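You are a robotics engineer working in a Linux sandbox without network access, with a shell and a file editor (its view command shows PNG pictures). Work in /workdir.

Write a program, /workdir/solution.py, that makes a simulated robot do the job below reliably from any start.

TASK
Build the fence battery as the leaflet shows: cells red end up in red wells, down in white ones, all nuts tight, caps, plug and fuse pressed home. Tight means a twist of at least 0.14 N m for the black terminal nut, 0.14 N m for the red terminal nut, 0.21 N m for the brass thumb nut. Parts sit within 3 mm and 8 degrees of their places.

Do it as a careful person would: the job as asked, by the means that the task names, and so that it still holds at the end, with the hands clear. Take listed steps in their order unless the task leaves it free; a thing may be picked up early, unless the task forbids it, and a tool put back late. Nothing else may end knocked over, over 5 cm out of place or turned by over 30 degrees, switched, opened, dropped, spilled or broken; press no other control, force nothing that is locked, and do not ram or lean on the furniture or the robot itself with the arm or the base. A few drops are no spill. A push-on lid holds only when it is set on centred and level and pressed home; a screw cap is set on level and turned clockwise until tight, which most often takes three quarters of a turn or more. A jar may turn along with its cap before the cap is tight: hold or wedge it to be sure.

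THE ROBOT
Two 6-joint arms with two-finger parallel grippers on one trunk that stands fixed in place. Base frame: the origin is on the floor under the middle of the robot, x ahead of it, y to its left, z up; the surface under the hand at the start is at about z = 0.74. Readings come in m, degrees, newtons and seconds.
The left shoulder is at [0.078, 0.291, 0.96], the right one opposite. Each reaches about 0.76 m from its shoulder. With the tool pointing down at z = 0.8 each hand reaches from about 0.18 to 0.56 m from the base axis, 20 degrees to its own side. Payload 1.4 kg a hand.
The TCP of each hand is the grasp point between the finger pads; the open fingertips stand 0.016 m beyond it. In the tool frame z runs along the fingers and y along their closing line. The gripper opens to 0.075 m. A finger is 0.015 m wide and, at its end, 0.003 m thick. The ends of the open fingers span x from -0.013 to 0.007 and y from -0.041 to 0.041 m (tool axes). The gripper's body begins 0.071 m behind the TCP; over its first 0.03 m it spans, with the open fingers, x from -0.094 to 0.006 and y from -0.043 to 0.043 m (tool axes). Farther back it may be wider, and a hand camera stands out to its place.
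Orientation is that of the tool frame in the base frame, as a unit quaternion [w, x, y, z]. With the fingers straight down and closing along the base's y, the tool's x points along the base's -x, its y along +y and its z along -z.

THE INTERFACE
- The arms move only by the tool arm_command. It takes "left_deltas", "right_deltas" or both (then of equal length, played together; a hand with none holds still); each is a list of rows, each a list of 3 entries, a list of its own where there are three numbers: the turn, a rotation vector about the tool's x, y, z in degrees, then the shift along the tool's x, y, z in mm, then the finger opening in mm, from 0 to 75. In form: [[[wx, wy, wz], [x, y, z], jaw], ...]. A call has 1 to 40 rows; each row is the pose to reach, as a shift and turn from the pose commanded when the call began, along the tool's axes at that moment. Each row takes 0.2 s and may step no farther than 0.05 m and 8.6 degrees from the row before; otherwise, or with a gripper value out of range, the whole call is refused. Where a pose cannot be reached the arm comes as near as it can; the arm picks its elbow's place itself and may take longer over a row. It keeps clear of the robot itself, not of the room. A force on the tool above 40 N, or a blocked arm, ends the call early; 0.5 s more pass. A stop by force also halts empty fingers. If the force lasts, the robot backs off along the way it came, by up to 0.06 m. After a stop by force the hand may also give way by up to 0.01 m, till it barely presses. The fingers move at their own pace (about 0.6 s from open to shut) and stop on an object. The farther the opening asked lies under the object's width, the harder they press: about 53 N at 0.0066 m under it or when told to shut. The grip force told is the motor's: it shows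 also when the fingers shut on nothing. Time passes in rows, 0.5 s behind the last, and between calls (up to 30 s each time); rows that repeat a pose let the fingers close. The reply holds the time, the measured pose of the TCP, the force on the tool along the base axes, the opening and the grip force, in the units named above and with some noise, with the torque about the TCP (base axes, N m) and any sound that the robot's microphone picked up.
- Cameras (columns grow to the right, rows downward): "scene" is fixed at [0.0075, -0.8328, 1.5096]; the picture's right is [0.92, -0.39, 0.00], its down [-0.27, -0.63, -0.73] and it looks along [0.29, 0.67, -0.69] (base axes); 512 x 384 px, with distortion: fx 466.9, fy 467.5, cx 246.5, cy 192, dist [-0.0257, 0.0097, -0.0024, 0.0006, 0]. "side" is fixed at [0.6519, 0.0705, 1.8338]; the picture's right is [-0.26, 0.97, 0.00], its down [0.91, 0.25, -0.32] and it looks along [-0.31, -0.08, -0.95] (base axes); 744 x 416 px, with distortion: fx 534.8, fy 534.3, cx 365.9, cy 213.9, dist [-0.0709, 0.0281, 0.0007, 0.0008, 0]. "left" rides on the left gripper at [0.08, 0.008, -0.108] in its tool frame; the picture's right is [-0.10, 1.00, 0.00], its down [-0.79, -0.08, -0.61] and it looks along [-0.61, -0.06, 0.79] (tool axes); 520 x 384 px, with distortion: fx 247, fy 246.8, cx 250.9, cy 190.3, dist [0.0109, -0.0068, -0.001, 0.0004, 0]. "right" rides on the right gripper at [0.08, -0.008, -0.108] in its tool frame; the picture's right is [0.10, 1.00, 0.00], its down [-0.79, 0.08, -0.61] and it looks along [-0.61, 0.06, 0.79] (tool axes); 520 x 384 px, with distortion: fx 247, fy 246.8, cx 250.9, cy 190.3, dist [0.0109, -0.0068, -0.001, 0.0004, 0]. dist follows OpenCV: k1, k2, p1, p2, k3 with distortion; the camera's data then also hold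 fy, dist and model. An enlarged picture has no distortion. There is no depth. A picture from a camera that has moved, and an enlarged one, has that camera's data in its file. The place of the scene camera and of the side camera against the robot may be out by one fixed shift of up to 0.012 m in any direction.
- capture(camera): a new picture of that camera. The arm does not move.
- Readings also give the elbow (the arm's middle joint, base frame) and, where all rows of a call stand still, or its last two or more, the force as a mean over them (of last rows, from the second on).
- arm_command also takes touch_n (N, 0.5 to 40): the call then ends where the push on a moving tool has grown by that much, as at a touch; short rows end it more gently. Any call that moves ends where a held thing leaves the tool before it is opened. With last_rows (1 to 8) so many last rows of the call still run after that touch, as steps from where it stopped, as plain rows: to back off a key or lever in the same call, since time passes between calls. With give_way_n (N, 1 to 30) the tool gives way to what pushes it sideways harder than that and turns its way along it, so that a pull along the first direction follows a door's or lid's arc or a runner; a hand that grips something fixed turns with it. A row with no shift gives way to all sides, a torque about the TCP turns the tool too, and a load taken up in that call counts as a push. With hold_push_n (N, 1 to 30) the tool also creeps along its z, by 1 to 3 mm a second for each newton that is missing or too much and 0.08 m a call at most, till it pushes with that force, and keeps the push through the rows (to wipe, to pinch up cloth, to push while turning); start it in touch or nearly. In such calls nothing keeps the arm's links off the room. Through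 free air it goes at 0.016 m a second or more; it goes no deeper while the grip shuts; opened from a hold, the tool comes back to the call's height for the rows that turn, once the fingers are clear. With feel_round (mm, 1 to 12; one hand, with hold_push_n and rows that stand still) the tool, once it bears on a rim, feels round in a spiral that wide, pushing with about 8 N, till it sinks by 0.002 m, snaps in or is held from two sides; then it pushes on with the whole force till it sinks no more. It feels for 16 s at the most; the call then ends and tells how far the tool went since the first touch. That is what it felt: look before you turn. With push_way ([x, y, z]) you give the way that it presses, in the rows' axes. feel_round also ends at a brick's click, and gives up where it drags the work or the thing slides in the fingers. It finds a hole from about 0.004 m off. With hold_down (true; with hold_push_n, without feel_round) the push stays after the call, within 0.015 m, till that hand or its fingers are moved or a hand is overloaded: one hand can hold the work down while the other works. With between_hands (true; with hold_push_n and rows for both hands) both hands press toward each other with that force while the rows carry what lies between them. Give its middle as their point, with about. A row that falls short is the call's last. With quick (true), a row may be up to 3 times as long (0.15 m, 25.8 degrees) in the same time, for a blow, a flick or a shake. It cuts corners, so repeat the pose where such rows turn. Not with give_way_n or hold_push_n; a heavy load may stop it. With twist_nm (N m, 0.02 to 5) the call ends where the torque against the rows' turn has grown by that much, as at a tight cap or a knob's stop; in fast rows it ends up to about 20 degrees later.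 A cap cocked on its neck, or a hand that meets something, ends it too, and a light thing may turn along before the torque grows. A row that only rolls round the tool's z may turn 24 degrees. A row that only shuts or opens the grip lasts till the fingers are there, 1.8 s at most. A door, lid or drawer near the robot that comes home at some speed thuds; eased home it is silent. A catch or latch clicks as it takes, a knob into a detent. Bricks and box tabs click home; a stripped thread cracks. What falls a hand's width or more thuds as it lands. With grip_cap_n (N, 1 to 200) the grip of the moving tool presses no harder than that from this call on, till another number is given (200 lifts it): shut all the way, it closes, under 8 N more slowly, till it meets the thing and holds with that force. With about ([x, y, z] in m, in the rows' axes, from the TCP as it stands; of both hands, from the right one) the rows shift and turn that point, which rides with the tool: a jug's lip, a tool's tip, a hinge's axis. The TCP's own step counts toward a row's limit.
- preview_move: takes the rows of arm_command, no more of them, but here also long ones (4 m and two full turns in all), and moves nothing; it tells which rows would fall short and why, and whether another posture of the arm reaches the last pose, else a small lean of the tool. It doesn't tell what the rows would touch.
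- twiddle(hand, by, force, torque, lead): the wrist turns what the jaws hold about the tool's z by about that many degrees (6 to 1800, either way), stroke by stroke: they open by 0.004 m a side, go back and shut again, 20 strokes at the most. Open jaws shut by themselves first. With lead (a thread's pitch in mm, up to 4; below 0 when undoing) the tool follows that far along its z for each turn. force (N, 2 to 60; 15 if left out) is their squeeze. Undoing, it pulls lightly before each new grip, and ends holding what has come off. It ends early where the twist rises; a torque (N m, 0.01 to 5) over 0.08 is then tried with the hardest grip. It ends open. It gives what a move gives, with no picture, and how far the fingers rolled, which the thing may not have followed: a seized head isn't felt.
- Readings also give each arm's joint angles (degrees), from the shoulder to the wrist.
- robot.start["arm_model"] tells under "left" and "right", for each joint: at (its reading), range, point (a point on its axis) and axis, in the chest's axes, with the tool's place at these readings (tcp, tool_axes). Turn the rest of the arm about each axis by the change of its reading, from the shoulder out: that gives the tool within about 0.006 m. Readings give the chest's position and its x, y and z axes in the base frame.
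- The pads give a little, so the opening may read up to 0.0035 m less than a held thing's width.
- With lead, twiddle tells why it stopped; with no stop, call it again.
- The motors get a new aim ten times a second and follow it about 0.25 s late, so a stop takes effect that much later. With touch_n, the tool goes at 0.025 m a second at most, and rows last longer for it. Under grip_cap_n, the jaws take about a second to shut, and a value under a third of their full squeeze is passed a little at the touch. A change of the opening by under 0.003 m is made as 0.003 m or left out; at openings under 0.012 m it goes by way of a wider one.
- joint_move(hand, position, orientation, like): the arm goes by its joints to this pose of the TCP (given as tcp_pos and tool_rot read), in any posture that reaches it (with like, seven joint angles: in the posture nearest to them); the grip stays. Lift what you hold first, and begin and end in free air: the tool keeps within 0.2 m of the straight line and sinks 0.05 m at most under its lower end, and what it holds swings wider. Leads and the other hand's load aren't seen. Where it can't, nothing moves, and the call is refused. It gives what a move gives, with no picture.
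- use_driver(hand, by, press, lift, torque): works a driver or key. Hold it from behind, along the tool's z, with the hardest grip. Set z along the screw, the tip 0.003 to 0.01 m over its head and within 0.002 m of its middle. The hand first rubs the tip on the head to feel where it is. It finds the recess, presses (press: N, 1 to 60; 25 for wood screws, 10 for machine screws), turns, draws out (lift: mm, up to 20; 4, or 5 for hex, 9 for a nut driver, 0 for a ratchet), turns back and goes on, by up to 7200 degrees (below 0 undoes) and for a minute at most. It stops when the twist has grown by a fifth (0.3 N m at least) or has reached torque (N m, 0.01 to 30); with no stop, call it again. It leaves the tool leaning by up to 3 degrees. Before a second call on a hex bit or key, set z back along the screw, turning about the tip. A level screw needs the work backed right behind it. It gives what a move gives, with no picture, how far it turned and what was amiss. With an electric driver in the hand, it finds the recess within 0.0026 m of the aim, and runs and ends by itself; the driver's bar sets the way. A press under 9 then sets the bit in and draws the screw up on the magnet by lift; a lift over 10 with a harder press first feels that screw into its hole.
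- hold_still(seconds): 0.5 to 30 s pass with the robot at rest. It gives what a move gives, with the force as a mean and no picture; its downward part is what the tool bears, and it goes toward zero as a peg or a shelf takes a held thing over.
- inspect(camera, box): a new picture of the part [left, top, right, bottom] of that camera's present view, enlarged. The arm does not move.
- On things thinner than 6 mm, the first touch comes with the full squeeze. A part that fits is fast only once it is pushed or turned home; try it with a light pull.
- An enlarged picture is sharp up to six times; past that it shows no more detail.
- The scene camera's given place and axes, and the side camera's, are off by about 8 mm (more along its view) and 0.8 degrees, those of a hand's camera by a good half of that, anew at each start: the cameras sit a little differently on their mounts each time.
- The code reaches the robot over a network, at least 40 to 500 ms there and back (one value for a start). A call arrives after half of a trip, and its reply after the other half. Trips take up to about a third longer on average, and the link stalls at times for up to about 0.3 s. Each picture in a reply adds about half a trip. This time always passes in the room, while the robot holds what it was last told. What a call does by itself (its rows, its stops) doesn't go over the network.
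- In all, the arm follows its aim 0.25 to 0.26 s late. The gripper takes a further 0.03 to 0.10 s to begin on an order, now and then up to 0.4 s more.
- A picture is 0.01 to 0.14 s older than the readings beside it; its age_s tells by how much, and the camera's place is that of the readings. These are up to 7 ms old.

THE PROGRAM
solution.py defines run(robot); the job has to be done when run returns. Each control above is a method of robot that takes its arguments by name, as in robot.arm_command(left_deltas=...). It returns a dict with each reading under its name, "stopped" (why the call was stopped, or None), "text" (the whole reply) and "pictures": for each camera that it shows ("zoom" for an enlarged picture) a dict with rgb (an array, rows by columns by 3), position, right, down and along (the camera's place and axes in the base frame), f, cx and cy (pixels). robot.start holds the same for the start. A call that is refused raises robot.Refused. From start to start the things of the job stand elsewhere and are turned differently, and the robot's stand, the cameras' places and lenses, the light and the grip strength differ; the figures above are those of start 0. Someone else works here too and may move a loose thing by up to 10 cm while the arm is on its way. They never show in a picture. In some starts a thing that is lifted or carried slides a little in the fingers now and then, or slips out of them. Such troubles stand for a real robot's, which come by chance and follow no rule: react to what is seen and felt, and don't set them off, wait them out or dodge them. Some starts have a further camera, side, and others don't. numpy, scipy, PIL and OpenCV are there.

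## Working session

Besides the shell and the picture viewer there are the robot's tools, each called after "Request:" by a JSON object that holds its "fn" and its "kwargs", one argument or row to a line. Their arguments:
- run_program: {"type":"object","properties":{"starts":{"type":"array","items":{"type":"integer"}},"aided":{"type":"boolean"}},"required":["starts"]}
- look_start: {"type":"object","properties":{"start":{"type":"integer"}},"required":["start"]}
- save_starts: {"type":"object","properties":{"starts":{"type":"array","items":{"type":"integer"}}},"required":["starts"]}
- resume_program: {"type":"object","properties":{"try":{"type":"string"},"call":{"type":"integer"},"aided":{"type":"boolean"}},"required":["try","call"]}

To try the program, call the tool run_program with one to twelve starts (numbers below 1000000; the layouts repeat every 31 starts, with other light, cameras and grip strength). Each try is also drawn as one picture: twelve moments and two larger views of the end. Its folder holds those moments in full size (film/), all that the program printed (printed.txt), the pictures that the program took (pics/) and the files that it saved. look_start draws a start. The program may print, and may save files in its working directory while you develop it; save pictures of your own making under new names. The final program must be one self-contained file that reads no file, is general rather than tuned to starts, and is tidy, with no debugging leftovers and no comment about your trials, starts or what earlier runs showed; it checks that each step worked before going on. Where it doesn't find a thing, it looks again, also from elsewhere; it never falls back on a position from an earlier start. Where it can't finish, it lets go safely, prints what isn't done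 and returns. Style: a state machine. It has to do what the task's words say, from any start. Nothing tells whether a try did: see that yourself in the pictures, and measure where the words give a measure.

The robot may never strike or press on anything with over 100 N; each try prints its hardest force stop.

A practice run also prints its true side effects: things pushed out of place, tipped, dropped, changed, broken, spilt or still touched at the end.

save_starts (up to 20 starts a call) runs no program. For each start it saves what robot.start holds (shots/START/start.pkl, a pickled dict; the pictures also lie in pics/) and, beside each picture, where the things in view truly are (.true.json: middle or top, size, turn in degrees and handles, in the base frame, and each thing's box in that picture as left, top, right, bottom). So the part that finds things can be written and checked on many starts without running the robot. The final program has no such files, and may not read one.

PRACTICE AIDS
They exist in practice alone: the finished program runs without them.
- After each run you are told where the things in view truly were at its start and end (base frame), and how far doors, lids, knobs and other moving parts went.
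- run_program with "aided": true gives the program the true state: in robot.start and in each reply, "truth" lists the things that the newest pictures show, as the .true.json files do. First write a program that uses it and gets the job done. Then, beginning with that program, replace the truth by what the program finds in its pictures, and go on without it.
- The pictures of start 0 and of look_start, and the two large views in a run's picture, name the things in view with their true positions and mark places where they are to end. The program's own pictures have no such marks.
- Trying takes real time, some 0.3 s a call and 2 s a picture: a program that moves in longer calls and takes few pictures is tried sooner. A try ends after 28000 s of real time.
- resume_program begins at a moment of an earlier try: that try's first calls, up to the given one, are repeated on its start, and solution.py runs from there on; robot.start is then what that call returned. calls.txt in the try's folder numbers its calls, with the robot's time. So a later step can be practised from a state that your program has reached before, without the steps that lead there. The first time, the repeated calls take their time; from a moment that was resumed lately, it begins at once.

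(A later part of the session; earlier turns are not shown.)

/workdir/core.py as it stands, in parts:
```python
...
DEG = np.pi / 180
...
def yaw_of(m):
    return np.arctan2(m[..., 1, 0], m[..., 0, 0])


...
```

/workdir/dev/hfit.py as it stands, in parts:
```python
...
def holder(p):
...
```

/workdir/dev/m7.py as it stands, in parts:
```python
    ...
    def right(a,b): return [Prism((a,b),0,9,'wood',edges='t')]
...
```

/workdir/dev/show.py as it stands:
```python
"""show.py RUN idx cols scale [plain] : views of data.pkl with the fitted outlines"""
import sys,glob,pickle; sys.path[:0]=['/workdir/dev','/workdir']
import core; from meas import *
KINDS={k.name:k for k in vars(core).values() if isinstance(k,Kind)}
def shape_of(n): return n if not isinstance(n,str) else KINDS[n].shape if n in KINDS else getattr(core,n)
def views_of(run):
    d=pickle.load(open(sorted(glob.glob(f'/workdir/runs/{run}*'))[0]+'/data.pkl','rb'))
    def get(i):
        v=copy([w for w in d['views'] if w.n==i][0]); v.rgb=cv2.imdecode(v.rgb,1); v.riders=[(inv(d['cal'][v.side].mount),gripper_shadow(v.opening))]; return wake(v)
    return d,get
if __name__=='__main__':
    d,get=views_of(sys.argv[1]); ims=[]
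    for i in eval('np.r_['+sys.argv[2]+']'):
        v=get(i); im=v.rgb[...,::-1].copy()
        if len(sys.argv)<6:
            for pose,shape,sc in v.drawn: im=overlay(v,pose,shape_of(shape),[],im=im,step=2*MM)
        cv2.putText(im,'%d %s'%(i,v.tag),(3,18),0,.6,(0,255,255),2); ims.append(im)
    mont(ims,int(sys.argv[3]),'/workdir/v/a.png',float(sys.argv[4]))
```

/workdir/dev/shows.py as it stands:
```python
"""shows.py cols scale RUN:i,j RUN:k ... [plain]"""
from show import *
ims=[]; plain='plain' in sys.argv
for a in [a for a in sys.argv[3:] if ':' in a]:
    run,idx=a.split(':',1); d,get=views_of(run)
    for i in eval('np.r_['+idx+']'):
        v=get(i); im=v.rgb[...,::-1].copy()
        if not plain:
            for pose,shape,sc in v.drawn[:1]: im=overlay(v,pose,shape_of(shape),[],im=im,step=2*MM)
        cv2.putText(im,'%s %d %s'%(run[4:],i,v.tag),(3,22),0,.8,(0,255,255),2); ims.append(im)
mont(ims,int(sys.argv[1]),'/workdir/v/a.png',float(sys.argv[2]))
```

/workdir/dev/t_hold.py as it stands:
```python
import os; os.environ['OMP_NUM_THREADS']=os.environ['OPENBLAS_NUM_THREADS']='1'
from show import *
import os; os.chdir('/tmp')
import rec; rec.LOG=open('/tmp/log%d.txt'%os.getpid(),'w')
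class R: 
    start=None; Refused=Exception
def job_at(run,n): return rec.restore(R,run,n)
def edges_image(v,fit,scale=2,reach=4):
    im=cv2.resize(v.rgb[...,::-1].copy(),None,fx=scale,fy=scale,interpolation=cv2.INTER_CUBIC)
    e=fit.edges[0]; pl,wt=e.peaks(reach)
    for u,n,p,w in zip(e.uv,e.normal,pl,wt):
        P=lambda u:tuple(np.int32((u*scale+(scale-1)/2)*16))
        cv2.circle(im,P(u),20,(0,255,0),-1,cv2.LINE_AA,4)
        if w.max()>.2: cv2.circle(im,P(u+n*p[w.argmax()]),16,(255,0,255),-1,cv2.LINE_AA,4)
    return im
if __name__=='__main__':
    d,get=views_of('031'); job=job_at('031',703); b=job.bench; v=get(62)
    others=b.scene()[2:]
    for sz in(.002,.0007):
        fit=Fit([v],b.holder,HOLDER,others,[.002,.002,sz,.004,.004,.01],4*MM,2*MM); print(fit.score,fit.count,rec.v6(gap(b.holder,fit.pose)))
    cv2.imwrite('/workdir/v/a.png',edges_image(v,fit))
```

```bash
cd /workdir; cut -c1-210 runs/049_start49/log.txt | sed -n '40,135p'
```

```text
  locate red terminal nut scores 1.02 0.09 0.08 0.08 0.03 (array([-72., 326.,   9.]), 0)
  locate black terminal nut scores 0.95 0.27 0.26 0.09 0.08 0.00 (array([-147.,  427.,    9.]), 0)
  locate plug scores 0.84 (array([-66., 201.,   9.]), 0)
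  locate fuse scores 1.02 0.11 0.09 (array([-67., 261.,   7.]), 4)
  locate cpu 3.9
  locate cell, red end down scores  (array([ 10., 390.,   9.]), 0) (array([ 17., 267.,   9.]), 0) (array([ 14., 329.,   9.]), 0) (array([ 20., 204.,   9.]), 0)
  locate cell, red end up scores  (array([ 83., 207.,   9.]), 0) (array([ 75., 393.,   9.]), 0) (array([ 76., 331.,   9.]), 0) (array([ 81., 269.,   9.]), 0)
  locate red terminal nut scores  (array([-72., 326.,   9.]), 0)
  locate black terminal nut scores  (array([-147.,  427.,    9.]), 0)
  locate plug scores  (array([-66., 201.,   9.]), 0)
  locate fuse scores  (array([-67., 261.,   7.]), 4)
  locate cpu 0.0
== choose cell, red end up call 111 t 164 cpu 21
== approach cell, red end up call 111 t 164 cpu 21
  plan cell, red end up right final cost 2.3 tilt 40 open 52 rel 46 head 30>36 sweep 0 hold 54.5
  anchor right adrift False [-0.1  0.2  0.1  0.  -0.1  0. ] dt 0.9
  sight 51 0.72 (fit 0.77) [ 6.4  1.7  1.3  0.1 -0.1 -0. ]
== grasp cell, red end up call 115 t 179 cpu 22
  glide [-1.2 -1.8 -0.2 -0.1  0.2 -0.1] F [-2.5 -0.8 -0.2]
  sight 52 0.75 (fit 0.80) [-1.9  2.9  1.4 -0.  -0.  -0. ]
  shut 30.7 55N [ 0.9  0.2  0.6  0.1 -0.1 -0. ]
  glide [-0.6  0.  -5.5 -0.1  0.2 -0.1] F [ 3.2  2.7 -1.4]
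  inhand 53 0.80 0.82 n261 [ 0.6 -1.  -0.1  0.7 -0.1 -0.6] y -1.0 open 30.7 slant 41
== onward cell, red end up call 128 t 214 cpu 22
== insert cell, red end up call 128 t 214 cpu 22
  holder 54 0.75 n354 [ 1.   4.   2.   0.2 -0.2  0.3]
  inhand 55 0.75 0.78 n221 [-0.2 -0.1  0.2  0.1 -0.1 -0.1] y -1.1 open 30.7 slant 41
  AIM [-0.7 -5.9 34.8 -0.4  0.2 -0.5] F [ 2.8  1.6 -1.3]
  holder 56 0.73 n341 [-0.1 -0.8  1.7  0.2 -0.1 -0.1]
  inhand 57 0.73 0.80 n199 [ 0.   0.1  0.  -0.   0.1  0. ] y -1.0 open 30.7 slant 41
  AIM [ 0.9  1.6 28.   0.1 -0.1  0.1] F [ 0.3  0.6 -1.2]
  holder 58 0.66 n467 [ 0.3 -1.8  1.6  0.3 -0.1 -0.2]
  inhand 59 0.66 0.76 n170 [-0.2  0.1  0.2 -0.1 -0.2  0.1] y -0.9 open 30.7 slant 40
  AIM [ 0.1 -0.   8.3 -0.3  0.2 -0.1] F [-0.1  0.9 -2.7]
== seat cell, red end up call 139 t 231 cpu 23
  holder 60 0.62 n523 [-0.8  0.4  0.4  0.2 -0.1  0. ]
  inhand 61 0.62 0.77 n134 [-0.  0. -0. -0. -0.  0.] y -0.9 open 30.6 slant 40
  AIM [ 0.2 -0.3 -1.2  0.3 -0.1  0.3] F [-1.7 -0.4 -1.4]
== release cell, red end up call 142 t 235 cpu 23
  glide [-0.9 -0.  -0.9 -0.  -0.  -0. ] F [-0.5 -0.1 -0.7]
== check cell, red end up call 145 t 243 cpu 23
  holder 62 0.72 n356 [ 0.5  0.1  1.2  0.3 -0.1  0. ]
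  sight 63 0.42 (fit 0.75) [-0.   0.   0.9 -0.4  0.2 -0. ]
  RESTING [-0.   0.  -1.2 -0.2  0.1  0.3]
== choose cell, red end up call 147 t 243 cpu 23
== approach cell, red end up call 147 t 243 cpu 23
  plan cell, red end up left via cost 2.1 tilt 25 open 52 rel 46 head -20>-40 sweep 0 hold 53.0
  anchor left adrift False [ 9.8 -2.7  6.6 -0.6 -1.7  0.1] dt 0.9
  sight 64 0.72 (fit 0.78) [ 0.4  4.4 -1.8  0.  -0.   0. ]
== grasp cell, red end up call 151 t 255 cpu 25
  glide [ 2.3 -2.4  1.7 -0.1 -0.4 -0.2] F [2.6 0.4 0. ]
  sight 65 0.76 (fit 0.78) [-0.8 -4.1 -1.   0.  -0.   0. ]
  shut 31.0 55N [-0.6  0.5  0.5  0.2  0.1 -0.1]
  glide [ 0.5  0.9  0.  -0.2 -0.1  0. ] F [ 0.5 -0.5 -1.7]
  inhand 66 0.78 0.80 n242 [ 1.5  0.5 -0.7 -0.6  0.5  0.3] y 0.5 open 31.0 slant 26
== onward cell, red end up call 161 t 281 cpu 25
== set_down cell, red end up call 161 t 281 cpu 25
  inhand 67 0.72 0.72 n243 [-0.1 -0.  -0.4  0.  -0.4 -0. ] y 0.5 open 31.0 slant 25
  glide [ 0.8 -0.5  1.8 -0.2 -0.3 -0.1] F [-0.7  0.3 -0.2]
  glide [ 0.9 -0.9 -0.5 -0.  -0.1  0. ] F [ 0.7 -1.  -0.4]
== choose cell, red end up call 169 t 303 cpu 25
== approach cell, red end up call 169 t 303 cpu 25
  plan cell, red end up right final cost 0.3 tilt 10 open 52 rel 46 head 50>26 sweep 0 hold 51.2
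  anchor right adrift False [ 1.2  1.7 -0.1  0.3 -0.2 -0.1] dt 0.9
  sight 68 0.76 (fit 0.82) [ 0.7  2.8 -0.3  0.5  0.4  0. ]
== grasp cell, red end up call 173 t 314 cpu 26
  glide [ 0.9 -0.5 -1.1  0.1 -0.2  0. ] F [-0.6  0.2 -0.7]
  sight 69 0.81 (fit 0.82) [-1.9  1.6 -0.3 -0.1 -0.   0. ]
  shut 30.9 55N [-0.1  0.2  0.1  0.  -0.   0. ]
  glide [ 1.7  1.8 -0.4  0.4 -0.3 -0. ] F [ 1.   1.5 -0.8]
  inhand 70 0.82 0.84 n240 [-0.1  0.2  0.2 -0.1 -0.   0. ] y 0.2 open 30.9 slant 10
== onward cell, red end up call 180 t 331 cpu 26
== insert cell, red end up call 180 t 331 cpu 26
  holder 71 LOST [0.1241620595970701, 0.20283481350178476]
TROUBLE the cell holder is not where it was seen
== recover cell, red end up call 182 t 337 cpu 27
  anchor right adrift False [ 2.5  0.2  3.5  0.3 -1.   0.1] dt 1.7
  glide [ 1.4 -0.2 -5.6 -0.   0.4 -0. ] F [ 6.3  1.6 -0.3]
  plan cell, red end up right final cost 0.7 tilt 31 open 52 rel 46 head 23>76 sweep 0 hold 50.6
== onward cell, red end up call 189 t 351 cpu 28
== insert cell, red end up call 189 t 351 cpu 28
  holder 74 0.29 0.75 n1093 [ 5.   3.9  3.1 -0.  -0.3  0. ]
  inhand 75 0.75 0.75 n228 [ 0.3 -0.1 -0.6  0.1 -0.1 -0. ] y 0.1 open 30.9 slant 10
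  AIM [-7.8  2.1 27.7  0.7  1.6  0.5] F [ 7.   2.5 -0.6]
  holder 76 0.74 n1132 [-1.2  2.   1.   0.1 -0.1  0.1]
  inhand 77 0.74 0.76 n237 [-0.2  0.1  0.3 -0.1  0.   0. ] y 0.1 open 30.9 slant 10
  AIM [ 5.4  0.7 34.7  0.3 -1.  -0. ] F [ 1.2  0.8 -0.8]
  holder 78 0.72 n1123 [-1.8 -0.1  0.3  0.1 -0.   0.1]
  inhand 79 0.72 0.79 n179 [ 0.8 -0.1 -0.6  0.1  0.4 -0. ] y 0.1 open 30.9 slant 10
  AIM [-0.1 -1.4  8.8 -0.3  0.5 -0.1] F [-4.2 -0.9 -2.2]
== seat cell, red end up call 201 t 374 cpu 29
  holder 80 0.71 n1091 [-0.3  0.1 -0.2  0.1 -0.  -0. ]
  inhand 81 0.71 0.80 n171 [ 0.2 -0.   0.  -0.   0.2  0. ] y 0.1 open 30.9 slant 10
  AIM [ 0.5 -1.7 -0.9 -0.3  0.1  0. ] F [-2.6 -0.9  0.1]
== release cell, red end up call 204 t 378 cpu 30
  glide [-1.2 -1.4 -2.8 -0.1  0.3  0. ] F [-0.9 -0.6 -0.9]
```

```bash
cd /workdir; cut -c1-200 runs/049_start49/log.txt | sed -n '205,300p'; cd dev; python3 shows.py 2 1 049_start49:54,71,72,74
```

```text
== choose cell, red end down call 275 t 518 cpu 35
== approach cell, red end down call 275 t 518 cpu 35
  plan cell, red end down right final cost 1.7 tilt 30 open 52 rel 46 head 40>-54 sweep 0 hold 53.5
  anchor right adrift False [-0.7 -0.5 -2.1 -0.   0.1 -0.1] dt 0.9
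  sight 110 0.48 (fit 0.65) [ 2.4  1.8  1.   0.2  0.  -0. ]
== grasp cell, red end down call 279 t 533 cpu 36
  glide [ 0.1  0.7  1.   0.2 -0.2 -0.1] F [ 0.2 -0.4 -0.4]
  sight 111 0.53 (fit 0.71) [-1.6  1.   1.2  0.1 -0.   0. ]
  shut 30.9 55N [-0.5 -0.2  0.  -0.   0.   0. ]
  glide [ 1.3 -0.2  2.9  0.5 -0.5  0. ] F [-1.2 -1.  -2.3]
  inhand 112 0.71 0.72 n244 [ 1.1  0.5 -0.2 -0.2  1.   0.1] y 0.5 open 30.9 slant 31
== onward cell, red end down call 285 t 547 cpu 36
== insert cell, red end down call 285 t 547 cpu 36
  holder 113 LOST [0.1032886649202406, 0.11062967039974933]
TROUBLE the cell holder is not where it was seen
== recover cell, red end down call 287 t 554 cpu 37
  anchor right adrift False [ 0.1  0.  -0.1  0.1 -0.2  0. ] dt 1.6
  glide [ 2.2  0.7  6.1  0.5 -1.2 -0.1] F [-4.5 -1.7 -2.6]
  plan cell, red end down right final cost 0.7 tilt 31 open 52 rel 46 head 23>107 sweep 0 hold 54.8
== onward cell, red end down call 292 t 566 cpu 37
== insert cell, red end down call 292 t 566 cpu 37
  holder 115 LOST [0.08728062677287392, 0.09598210387304826]
TROUBLE the cell holder is not where it was seen
== recover cell, red end down call 294 t 572 cpu 38
  anchor right adrift False [-0.3 -0.1 -0.9 -0.   0.1 -0. ] dt 1.7
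  glide [ 2.2  0.5 -0.8  0.2 -0.3  0. ] F [-1.7  0.1 -2.2]
  plan cell, red end down right final cost 0.9 tilt 10 open 52 rel 46 head 54>-54 sweep 0 hold 54.8
== onward cell, red end down call 301 t 586 cpu 39
== insert cell, red end down call 301 t 586 cpu 39
  holder 118 0.33 0.32 n462 [ 0.6 -0.9  0.5  0.  -0.   0.3]
  inhand 119 0.66 0.65 n189 [-0.2 -0.1 -0.1 -0.  -1.3  0. ] y 0.4 open 30.8 slant 30
  AIM [ 2.   5.4 43.8 -0.6 -1.4 -0.1] F [ 1.1  0.5 -0.4]
  holder 120 0.33 0.34 n487 [-0.2 -0.8  0.5  0.   0.  -0. ]
  inhand 121 0.71 0.71 n176 [ 0.1 -0.1 -0.1  0.1 -0.  -0. ] y 0.3 open 30.8 slant 30
  AIM [ 3.3  1.8 30.7  0.  -0.9 -0.1] F [ 0.   0.3 -0.1]
  holder 122 0.32 0.32 n512 [-0.2  1.1  0.6  0.   0.1 -0. ]
  inhand 123 0.70 0.69 n115 [-0.3  0.1  0.2 -0.1 -0.3  0. ] y 0.4 open 30.8 slant 30
  AIM [0.  0.2 5.4 0.4 0.1 0.1] F [ 1.1  0.8 -1.2]
== seat cell, red end down call 313 t 609 cpu 41
  holder 124 0.32 0.32 n494 [-0.2 -0.3 -0.2 -0.1  0.1 -0.1]
  inhand 125 0.69 0.69 n98 [-0.4 -0.1  0.1  0.1 -0.3 -0. ] y 0.3 open 30.8 slant 29
  AIM [ 0.  -0.1 -0.6 -0.2  0.1  0.1] F [-0.9 -0.3 -0.8]
== release cell, red end down call 316 t 614 cpu 42
  glide [-3.  -0.1 -4.2 -0.2  0.3  0. ] F [ 1.7  0.  -0.2]
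== check cell, red end down call 319 t 622 cpu 42
  holder 126 0.31 0.31 n521 [ 0.1 -0.1  0.6  0.   0.1 -0.1]
  sight 127 0.47 (fit 0.71) [-0.2 -0.3  1.   0.1 -0.2  0. ]
  RESTING [-0.2 -0.3 -0.5 -0.1 -0.1  0.2]
== choose cell, red end down call 321 t 622 cpu 43
== approach cell, red end down call 321 t 622 cpu 43
  plan cell, red end down right final cost 2.8 tilt 40 open 52 rel 46 head 40>-54 sweep 0 hold 59.5
  anchor right adrift False [ 8.6  8.4 19.7  2.3 -2.4  0. ] dt 0.9
  sight 128 0.52 (fit 0.70) [2.6 2.8 3.3 0.1 0.1 0. ]
== grasp cell, red end down call 324 t 629 cpu 43
  glide [-2.  -1.3 -7.  -0.4  0.5  0.1] F [-1.  -0.6 -0.7]
  sight 129 0.62 (fit 0.70) [-2.   2.   1.9 -0.1 -0.1  0. ]
  shut 31.0 55N [-0.3 -0.1 -0.1 -0.   0.   0. ]
  glide [ 2.1  2.5  4.1  0.7 -0.6  0.1] F [-2.3 -2.4 -1.5]
  inhand 130 0.70 0.80 n235 [ 0.2 -1.5 -0.8  1.1 -0.6 -0.9] y -1.5 open 31.0 slant 40
== onward cell, red end down call 334 t 655 cpu 44
== insert cell, red end down call 334 t 655 cpu 44
  holder 131 LOST [0.04876558070439822, 0.11839381581893509]
TROUBLE the cell holder is not where it was seen
== recover cell, red end down call 336 t 663 cpu 44
  anchor right adrift False [ 0.  -0.  -0.2 -0.   0.   0. ] dt 1.3
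  glide [ 0.2 -0.4 -1.5  0.  -0.2 -0.2] F [-0.7  0.6 -1.4]
  anchor left adrift False [-2.3 -2.9 -1.5 -0.5  0.1 -0.2] dt 155.3
  plan cell, red end down right final cost 0.9 tilt 10 open 52 rel 46 head -26>-54 sweep 0 hold 60.3
== onward cell, red end down call 349 t 687 cpu 45
== insert cell, red end down call 349 t 687 cpu 46
  holder 136 0.59 n162 [-1.   1.4  0.8  0.1 -0.1 -0. ]
  inhand 137 0.58 0.58 n225 [ 0.   0.3  0.2 -0.2  0.1  0.1] y -1.1 open 30.9 slant 40
  AIM [-17.6 -22.6  38.4  -3.1   3.5  -0. ] F [-6.7 -4.7 -1.4]
  holder 138 0.64 n170 [ 0.   0.8  1.2  0.  -0.2  0. ]
  inhand 139 0.61 0.62 n215 [ 0.1 -0.   0.6  0.1  0.7 -0. ] y -1.2 open 30.9 slant 40
  AIM [-19.7 -23.4  23.9  -3.2   4.5  -0.5] F [-1.4 -3.1 -0.6]
  holder 140 0.67 n175 [-0.4  0.6  0.1  0.1 -0.2  0.1]
  inhand 141 0.58 0.51 n216 [-0.   0.   0.4 -0.   0.2  0. ] y -1.1 open 30.9 slant 41
  AIM [-18.1 -25.2  19.1  -4.    3.7  -0.6] F [-1.2 -1.3  2.3]
  holder 142 0.66 n179 [ 0.5 -0.6  1.  -0.  -0.2 -0. ]
  inhand 143 0.62 0.62 n216 [ 0.   0.1 -0.1 -0.  -0.   0. ] y -1.1 open 30.9 slant 40
  AIM [-19.9 -23.   24.2  -3.7   3.8  -0.6] F [-2.7 -2.1 -0.8]
  holder 144 0.68 n169 [-0.5  0.6 -0.1  0.1 -0.2  0. ]
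  inhand 145 0.59 0.60 n217 [-0.   0.1 -0.  -0.1 -0.1  0.1] y -1.0 open 30.9 slant 40
  AIM [-18.5 -25.2  19.6  -4.6   3.7  -0.4] F [-3.1 -2.1  2.7]
  holder 146 0.65 n174 [ 0.3 -0.6  0.9  0.  -0.2 -0. ]
  inhand 147 0.63 0.63 n213 [ 0.   0.   0.4 -0.   0.3  0. ] y -1.0 open 30.9 slant 41
  AIM [-19.  -23.9  24.5  -3.6   4.   -0.6] F [-4.2 -3.2 -0.9]
  holder 148 0.69 n164 [ 0.   1.1 -0.3  0.1 -0.2  0.1]
  inhand 149 0.60 0.60 n217 [-0.   0.1 -0.4 -0.  -0.4  0. ] y -0.9 open 30.9 slant 40
  AIM [-17.9 -26.   19.9  -4.9   3.7  -0.5] F [-1.6 -1.7  3.5]
  holder 150 0.63 n174 [-0.1 -1.   1.2 -0.1 -0.3 -0.1]
  inhand 151 0.61 0.61 n216 [ 0.   0.1 -0.  -0.  -0.   0. ] y -0.8 open 30.9 slant 40
  AIM [-20.  -23.1  23.   -4.    4.3  -0.4] F [-4.9 -4.3 -2.3]
  holder 152 0.66 n165 [ 0.   0.7  0.1  0.1 -0.2 -0. ]
  inhand 153 0.59 0.45 n213 [-0.1  0.1  0.1 -0.1 -0.1  0. ] y -0.8 open 30.9 slant 40
```

View /workdir/v/a.png

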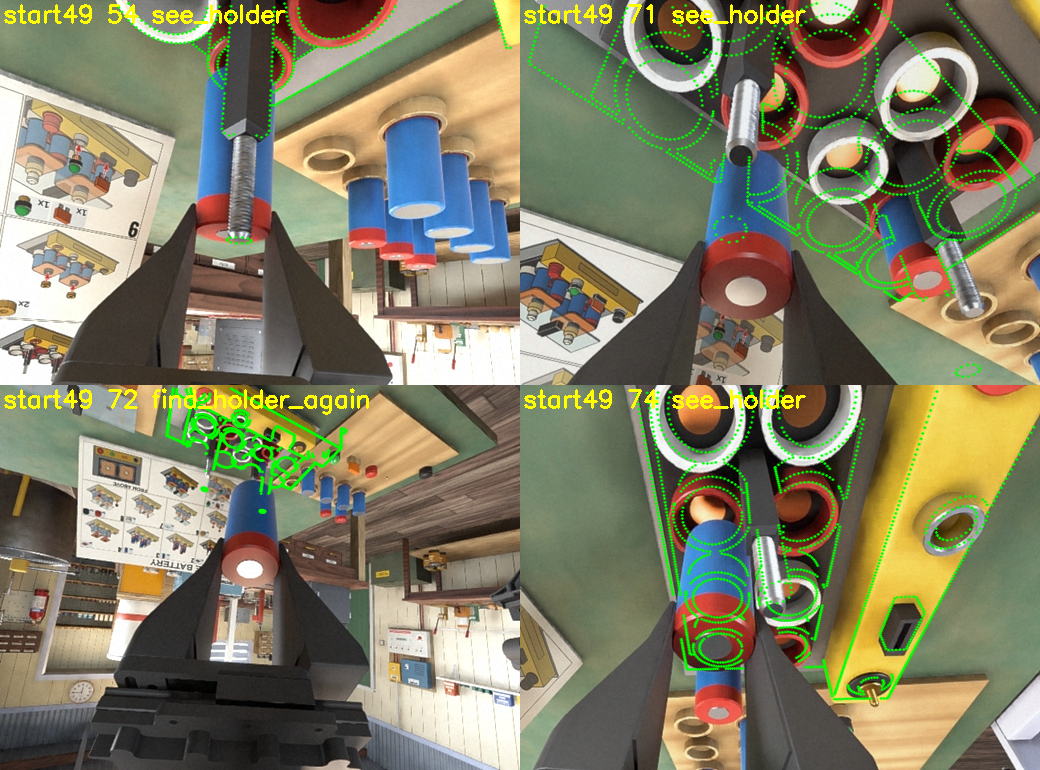

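```bash
cd /workdir/dev; cat show.py; cat shows.py; ls ../runs/049_start49 | grep -v ck_; grep -n "holder" ../runs/049_start49/printed.txt | head
```

```text
"""show.py RUN idx cols scale [plain] : views of data.pkl with the fitted outlines"""
import sys,glob,pickle; sys.path[:0]=['/workdir/dev','/workdir']
import core; from meas import *
KINDS={k.name:k for k in vars(core).values() if isinstance(k,Kind)}
def shape_of(n): return n if not isinstance(n,str) else KINDS[n].shape if n in KINDS else getattr(core,n)
def views_of(run):
    d=pickle.load(open(sorted(glob.glob(f'/workdir/runs/{run}*'))[0]+'/data.pkl','rb'))
    def get(i):
        v=copy([w for w in d['views'] if w.n==i][0]); v.rgb=cv2.imdecode(v.rgb,1); v.riders=[(inv(d['cal'][v.side].mount),gripper_shadow(v.opening))]; return wake(v)
    return d,get
if __name__=='__main__':
    d,get=views_of(sys.argv[1]); ims=[]
    for i in eval('np.r_['+sys.argv[2]+']'):
        v=get(i); im=v.rgb[...,::-1].copy()
        if len(sys.argv)<6:
            for pose,shape,sc in v.drawn: im=overlay(v,pose,shape_of(shape),[],im=im,step=2*MM)
        cv2.putText(im,'%d %s'%(i,v.tag),(3,18),0,.6,(0,255,255),2); ims.append(im)
    mont(ims,int(sys.argv[3]),'/workdir/v/a.png',float(sys.argv[4]))
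"""shows.py cols scale RUN:i,j RUN:k ... [plain]"""
from show import *
ims=[]; plain='plain' in sys.argv
for a in [a for a in sys.argv[3:] if ':' in a]:
    run,idx=a.split(':',1); d,get=views_of(run)
    for i in eval('np.r_['+idx+']'):
        v=get(i); im=v.rgb[...,::-1].copy()
        if not plain:
            for pose,shape,sc in v.drawn[:1]: im=overlay(v,pose,shape_of(shape),[],im=im,step=2*MM)
        cv2.putText(im,'%s %d %s'%(run[4:],i,v.tag),(3,22),0,.8,(0,255,255),2); ims.append(im)
mont(ims,int(sys.argv[1]),'/workdir/v/a.png',float(sys.argv[2]))
calls.txt
data.pkl
film
film.png
log.txt
pics
printed.txt
solution.py
1:Trouble: the cell holder is not where it was seen
2:Trouble: the cell holder is not where it was seen
3:Trouble: the cell holder is not where it was seen
4:Trouble: the cell holder is not where it was seen
6:Trouble: the cell holder is not where it was seen
```

```bash
cd /workdir/dev; cat > /tmp/h.py <<'E'
from t_hold import *
from rec import v6
np.set_printoptions(precision=1,suppress=True,linewidth=200)
for n in (111,147,180,189,209,243,275,285,292,301,321,334,349):
    j=job_at('049_start49',n); b=j.bench; print(n,(b.holder[:3,3]*1000),'%.1f'%(yaw_of(b.holder)/DEG),'q',b.right.q/DEG,'aim',b.right.aim/DEG, b.right.calibration.x[:3]*1000)
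d,get=views_of('049_start49')
for c in d['calls']:
    if 325<c['t']<356 or 540<c['t']<556 or 650<c['t']<664: print('%.1f'%c['t'],c['side'],c['n'],c['ok'],'q',c['q']/DEG,'aim-q',(c['aim']-c['q'])/DEG,'F',c['F'],c['tool'][:3,3]*1000)
for i in (54,71,74,113,115,118,131,136):
    v=get(i); print(i,v.q/DEG)
E
python3 - < /tmp/h.py; sed -n '176,192p' ../runs/049_start49/calls.txt | cut -c1-200
```

```text
111 [ 494.7 -117.5  740. ] -3.8 q [-40.5 -12.6 117.2  60.3  85.9 -13.4] aim [-40.1 -12.3 117.8  59.4  85.  -14.5] [13.2 22.6 -5.2]
147 [ 495.5 -115.5  740. ] -3.8 q [24.7 35.  93.1  5.5 79.  -7.7] aim [24.6 35.  92.4  5.8 78.9 -7.8] [13.2 22.6 -5.2]
180 [ 495.5 -115.5  740. ] -3.8 q [54.8 42.5 74.6 46.  88.8  5. ] aim [54.9 41.8 74.2 46.2 88.7  5. ] [13.2 22.6 -5.2]
189 [ 494.3 -121.1  740. ] -3.9 q [ 27.3 -45.7 114.4  73.6  90.3   4.1] aim [ 28.1 -45.9 114.9  72.1  90.6   4.9] [13.2 22.6 -5.2]
209 [ 497.1 -115.7  740. ] -3.8 q [ 17.4  54.9  51.   63.1  79.3 -58.2] aim [ 17.6  54.8  50.1  63.4  79.3 -58.1] [13.2 22.6 -5.2]
243 [ 493.6 -117.3  740. ] -4.0 q [-40.8 -13.7 117.2  60.7  85.5 -15.3] aim [-40.3 -14.  117.9  59.4  86.3 -13.4] [13.2 22.6 -5.2]
275 [ 492.9 -117.8  740. ] -3.9 q [-40.8 -13.7 117.2  60.7  85.5 -15.3] aim [-40.3 -14.  117.9  59.4  86.3 -13.4] [13.2 22.6 -5.2]
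285 [ 492.9 -117.8  740. ] -3.9 q [39.2 56.7 51.  35.  87.1 -0.2] aim [39.3 56.8 49.2 35.  87.2 -0.1] [13.2 22.6 -5.2]
292 [ 433.9 -137.6  740. ] -3.4 q [ 28.1 -46.8 113.9  75.   90.2   4.8] aim [ 27.9 -46.6 115.1  72.7  89.5   4.1] [13.2 22.6 -5.2]
301 [ 488.5 -221.5  740. ] -4.3 q [ 24.    9.7  86.   69.   83.2 -29.6] aim [ 23.6  10.5  84.8  69.6  82.4 -30.1] [13.2 22.6 -5.2]
321 [ 488.7 -222.7  740. ] -4.2 q [ 16.   41.7  76.8  44.6 115.6  67.4] aim [ 15.8  41.8  75.4  45.2 115.5  67.3] [13.2 22.6 -5.2]
334 [ 488.7 -222.7  740. ] -4.2 q [44.7 59.2 49.  24.5 90.4  4. ] aim [44.7 58.6 48.7 23.6 90.5  4. ] [13.2 22.6 -5.2]
349 [ 496.9 -118.   740. ] -3.6 q [-40.2 -13.2 117.7  60.   86.  -13.4] aim [-40.3 -12.3 117.7  59.4  85.1 -14.5] [13.2 22.6 -5.2]
325.4 right 11 True q [54.9 44.4 78.2 40.9 88.8  5. ] aim-q [ 0.1 -0.1 -0.4  0.2  0.   0.2] F [-0.4 -1.4 -0.5] [333.7  83.4 814.8]
326.8 right 3 True q [54.9 44.4 78.2 40.9 88.8  5. ] aim-q [ 0.  -0.1 -0.4  0.2  0.   0.2] F [ 0.2 -0.3 -0. ] [333.8  83.5 814.9]
330.6 right 15 True q [54.8 42.5 74.6 46.  88.8  5. ] aim-q [ 0.  -0.7 -0.4  0.2 -0.   0. ] F [ 1.   1.5 -0.8] [335.3  85.3 844.4]
337.2 right 26 True q [16.5 56.1 48.  61.  86.  -9.3] aim-q [ 0.1 -3.1  1.1 -1.5 -0.3 -0.3] F [ 7.2  2.1 -1.2] [ 541.8 -147.6  852.5]
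340.3 right 3 True q [16.5 55.3 48.7 60.1 86.  -9.4] aim-q [ 0.1 -2.3  0.4 -0.5 -0.3 -0.2] F [ 5.9  1.6 -1.2] [ 544.2 -147.5  856.1]
343.8 right 14 True q [16.5 57.3 39.5 67.7 86.  -9.4] aim-q [ 0.1 -1.8  0.4 -0.4  0.1  0. ] F [ 6.3  1.6 -0.3] [ 545.6 -147.6  880.4]
348.8 right 21 True q [ 27.7 -45.4 113.9  74.2  90.5   4.2] aim-q [ 0.5 -0.6  1.1 -2.2  0.2  0.9] F [ 0.2 -0.5  0.1] [ 188.5 -223.4 1057.3]
351.3 right 3 True q [ 27.3 -45.7 114.4  73.6  90.3   4.1] aim-q [ 0.8 -0.2  0.4 -1.5  0.3  0.8] F [-0.3  0.7  0.2] [ 189.5 -223.2 1055.9]
541.3 right 16 True q [39.3 58.8 54.3 30.2 87.3 -0.1] aim-q [-0.1  0.1 -0.5  0.3 -0.1 -0.1] F [ 0.2 -0.4 -0.4] [527.2  84.6 818.4]
543.2 right 3 True q [39.3 58.7 54.5 30.2 87.3 -0.1] aim-q [-0.1  0.2 -0.7  0.3 -0.1 -0.1] F [-2.6 -2.2 -0. ] [526.8  84.3 818.4]
547.2 right 16 True q [39.2 56.7 51.  35.  87.1 -0.2] aim-q [ 0.1  0.1 -1.7  0.1  0.1  0.1] F [-1.2 -1.  -2.3] [528.   84.2 851.3]
554.5 right 30 True q [ 28.3  55.4  49.5  63.8 119.1  81. ] aim-q [-0.1 -2.3  0.3 -0.6  1.2  0.5] F [ 6.1  4.2 -1.4] [542.2 -88.2 857.5]
651.3 right 3 True q [44.7 60.6 53.5 19.3 90.5  4. ] aim-q [-0.  -0.3  0.6 -0.5  0.1  0. ] F [-0.1 -0.2  0.1] [525.6 149.8 824.1]
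655.2 right 16 True q [44.7 59.2 49.  24.5 90.4  4. ] aim-q [-0.  -0.5 -0.3 -0.9  0.1  0. ] F [-2.3 -2.4 -1.5] [527.5 152.5 858.2]
662.6 right 30 True q [  5.7  28.4  96.6  24.4 120.4  53.9] aim-q [-0.   0.7  0.3 -1.6  1.3  0.3] F [-0.2  0.1 -0.4] [ 531.9 -298.6  871.2]
54 [24.5 34.1 91.7  8.2 79.4 -7.8]
71 [16.5 55.6 48.2 60.4 86.  -9.4]
74 [ 17.4  54.5  49.3  65.1  78.2 -58.6]
113 [ 28.3  55.2  49.3  63.9 119.1  80.9]
115 [ 15.9  40.6  73.8  59.6  57.  -91.1]
118 [ 17.   40.1  75.   46.6 117.5  68.4]
131 [  5.7  28.5  96.3  24.6 120.5  53.8]
136 [ 18.5  36.3  83.7  41.6 127.1  66.9]
176 322.3 s inspect
177 325.4 s arm_command
178 326.8 s arm_command
179 330.6 s arm_command
180 330.8 s inspect
181 337.2 s arm_command
182 337.4 s inspect
183 338.9 s joint_move
184 340.3 s arm_command
185 343.8 s arm_command
186 348.8 s arm_command
187 349.1 s inspect
188 351.3 s arm_command
189 351.6 s inspect
190 357.1 s arm_command
191 357.3 s inspect
192 358.2 s inspect
```

```bash
cd /workdir; cat > solution.py <<'E'
import cv2, numpy as np
def run(robot):
    r=robot.start
    for cam in ('right','scene','side','left'):
        try:
            r=robot.capture(camera=cam); cv2.imwrite('my_%s.png'%cam,r['pictures'][cam]['rgb'][...,::-1])
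            T=r.get('truth'); T=T.get('things',[]) if isinstance(T,dict) else T
            print(cam,[(t['name'],t.get('centre'),t.get('tilt'),t.get('turn')) for t in T if 'holder' in t['name']])
        except Exception as e: print(cam,e)
    print(r['text'][:900])
E
cd dev; python3 shows.py 2 1 049_start49:113,114,115,118
```

```text
(no output)
```

Request:
{"fn": "resume_program", "kwargs": {
  "try": "049_start49",
  "call": 181,
  "aided": true
}}

```text
start 49: the program ran to its end; ended at 339 s after 4 calls; force stops 0; side effects: pack cell is still touched; picture: runs/050_start49/film.png
truly, at the start (base frame, m): cell holder middle [0.5, -0.127, 0.806], turned -92.0 degrees; lithium cell middle [0.593, 0.074, 0.784], turned -90.0 degrees; lithium cell middle [0.528, 0.074, 0.784], turned 90.0 degrees; lithium cell middle [0.593, 0.136, 0.784], turned -90.0 degrees; lithium cell middle [0.528, 0.136, 0.784], turned 90.0 degrees; lithium cell middle [0.593, 0.198, 0.784], turned -90.0 degrees; lithium cell middle [0.528, 0.198, 0.784], turned 90.0 degrees; lithium cell middle [0.593, 0.26, 0.784], turned -90.0 degrees; lithium cell middle [0.528, 0.26, 0.784], turned 90.0 degrees; copper link plate middle [0.497, -0.361, 0.757], turned -90.0 degrees; copper link plate middle [0.497, -0.481, 0.757], turned -90.0 degrees; clear terminal guard middle [0.592, -0.421, 0.769], turned -90.0 degrees; black terminal nut middle [0.374, 0.302, 0.759], turned 165.0 degrees; red terminal nut middle [0.443, 0.198, 0.759], turned -90.0 degrees; brass thumb nut middle [0.38, -0.322, 0.756], turned 169.0 degrees; white stud cap middle [0.381, -0.549, 0.758], turned -20.0 degrees
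truly, at the end (base frame, m): cell holder middle [0.5, -0.127, 0.806], turned -92.0 degrees; lithium cell middle [0.553, -0.054, 0.791], turned -84.0 degrees; lithium cell middle [0.528, 0.074, 0.784], turned 90.0 degrees; lithium cell middle [0.547, -0.158, 0.824], turned -134.0 degrees; lithium cell middle [0.528, 0.136, 0.784], turned 90.0 degrees; lithium cell middle [0.593, 0.198, 0.784], turned -90.0 degrees; lithium cell middle [0.528, 0.198, 0.784], turned 90.0 degrees; lithium cell middle [0.593, 0.26, 0.784], turned -90.0 degrees; lithium cell middle [0.528, 0.26, 0.784], turned 90.0 degrees; copper link plate middle [0.497, -0.361, 0.757], turned -90.0 degrees; copper link plate middle [0.497, -0.481, 0.757], turned -90.0 degrees; clear terminal guard middle [0.592, -0.421, 0.769], turned -90.0 degrees; black terminal nut middle [0.374, 0.302, 0.759], turned 165.0 degrees; red terminal nut middle [0.443, 0.198, 0.759], turned -90.0 degrees; brass thumb nut middle [0.38, -0.322, 0.756], turned 169.0 degrees; white stud cap middle [0.381, -0.549, 0.758], turned -20.0 degrees
right [('cell holder', [0.5, -0.127, 0.806], 0, None)]
scene [('cell holder', [0.5, -0.127, 0.806], 0, None)]
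side [('cell holder', [0.5, -0.127, 0.806], 0, None)]
left [('cell holder', [0.5, -0.127, 0.806], 0, None)]
taken
```

View /workdir/v/a.png

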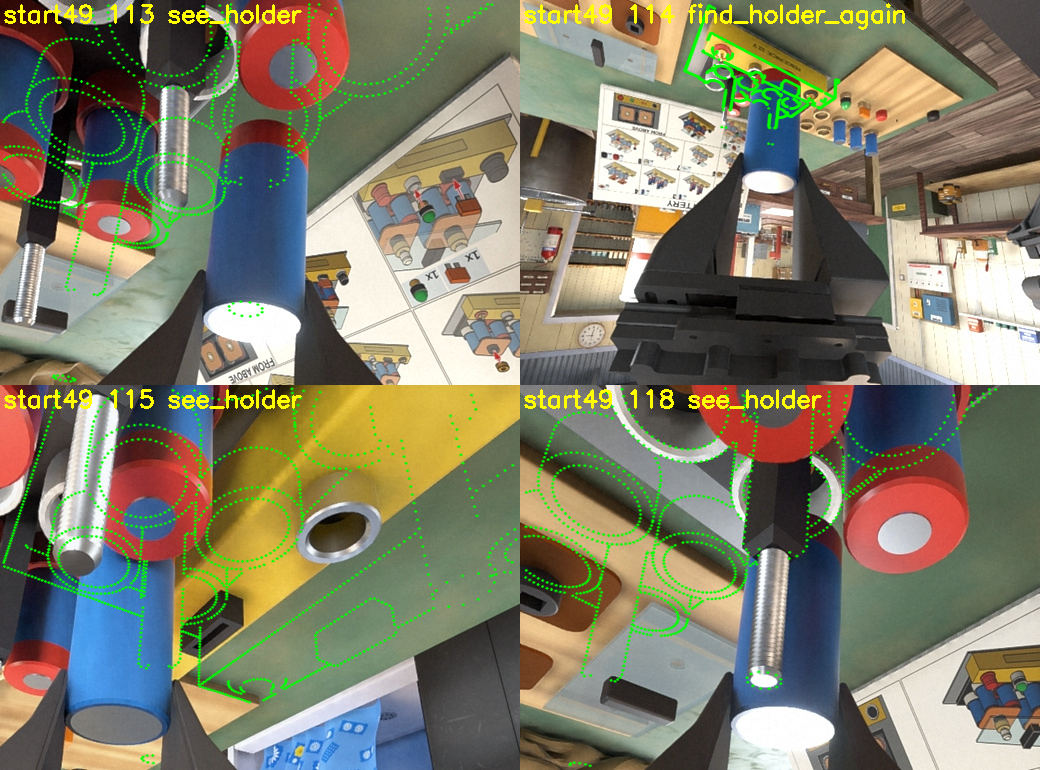

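```bash
cd /workdir/runs/050_start49; ls; python3 - <<'E'
import cv2,numpy as np
a=cv2.imread('my_scene.png'); b=cv2.imread('my_right.png'); c=cv2.imread('my_side.png'); d=cv2.imread('my_left.png')
f=lambda im:cv2.resize(im,(700,520),interpolation=cv2.INTER_CUBIC)
cv2.imwrite('/workdir/v/a.png',np.vstack([np.hstack([f(a),f(b)]),np.hstack([f(c),f(d)])]))
E
cat printed.txt | tail -25 | cut -c1-300
```

```text
calls.txt
film
film.png
my_left.png
my_right.png
my_scene.png
my_side.png
pics
printed.txt
solution.py
right [('cell holder', [0.5, -0.127, 0.806], 0, None)]
scene [('cell holder', [0.5, -0.127, 0.806], 0, None)]
side [('cell holder', [0.5, -0.127, 0.806], 0, None)]
left [('cell holder', [0.5, -0.127, 0.806], 0, None)]
taken
```

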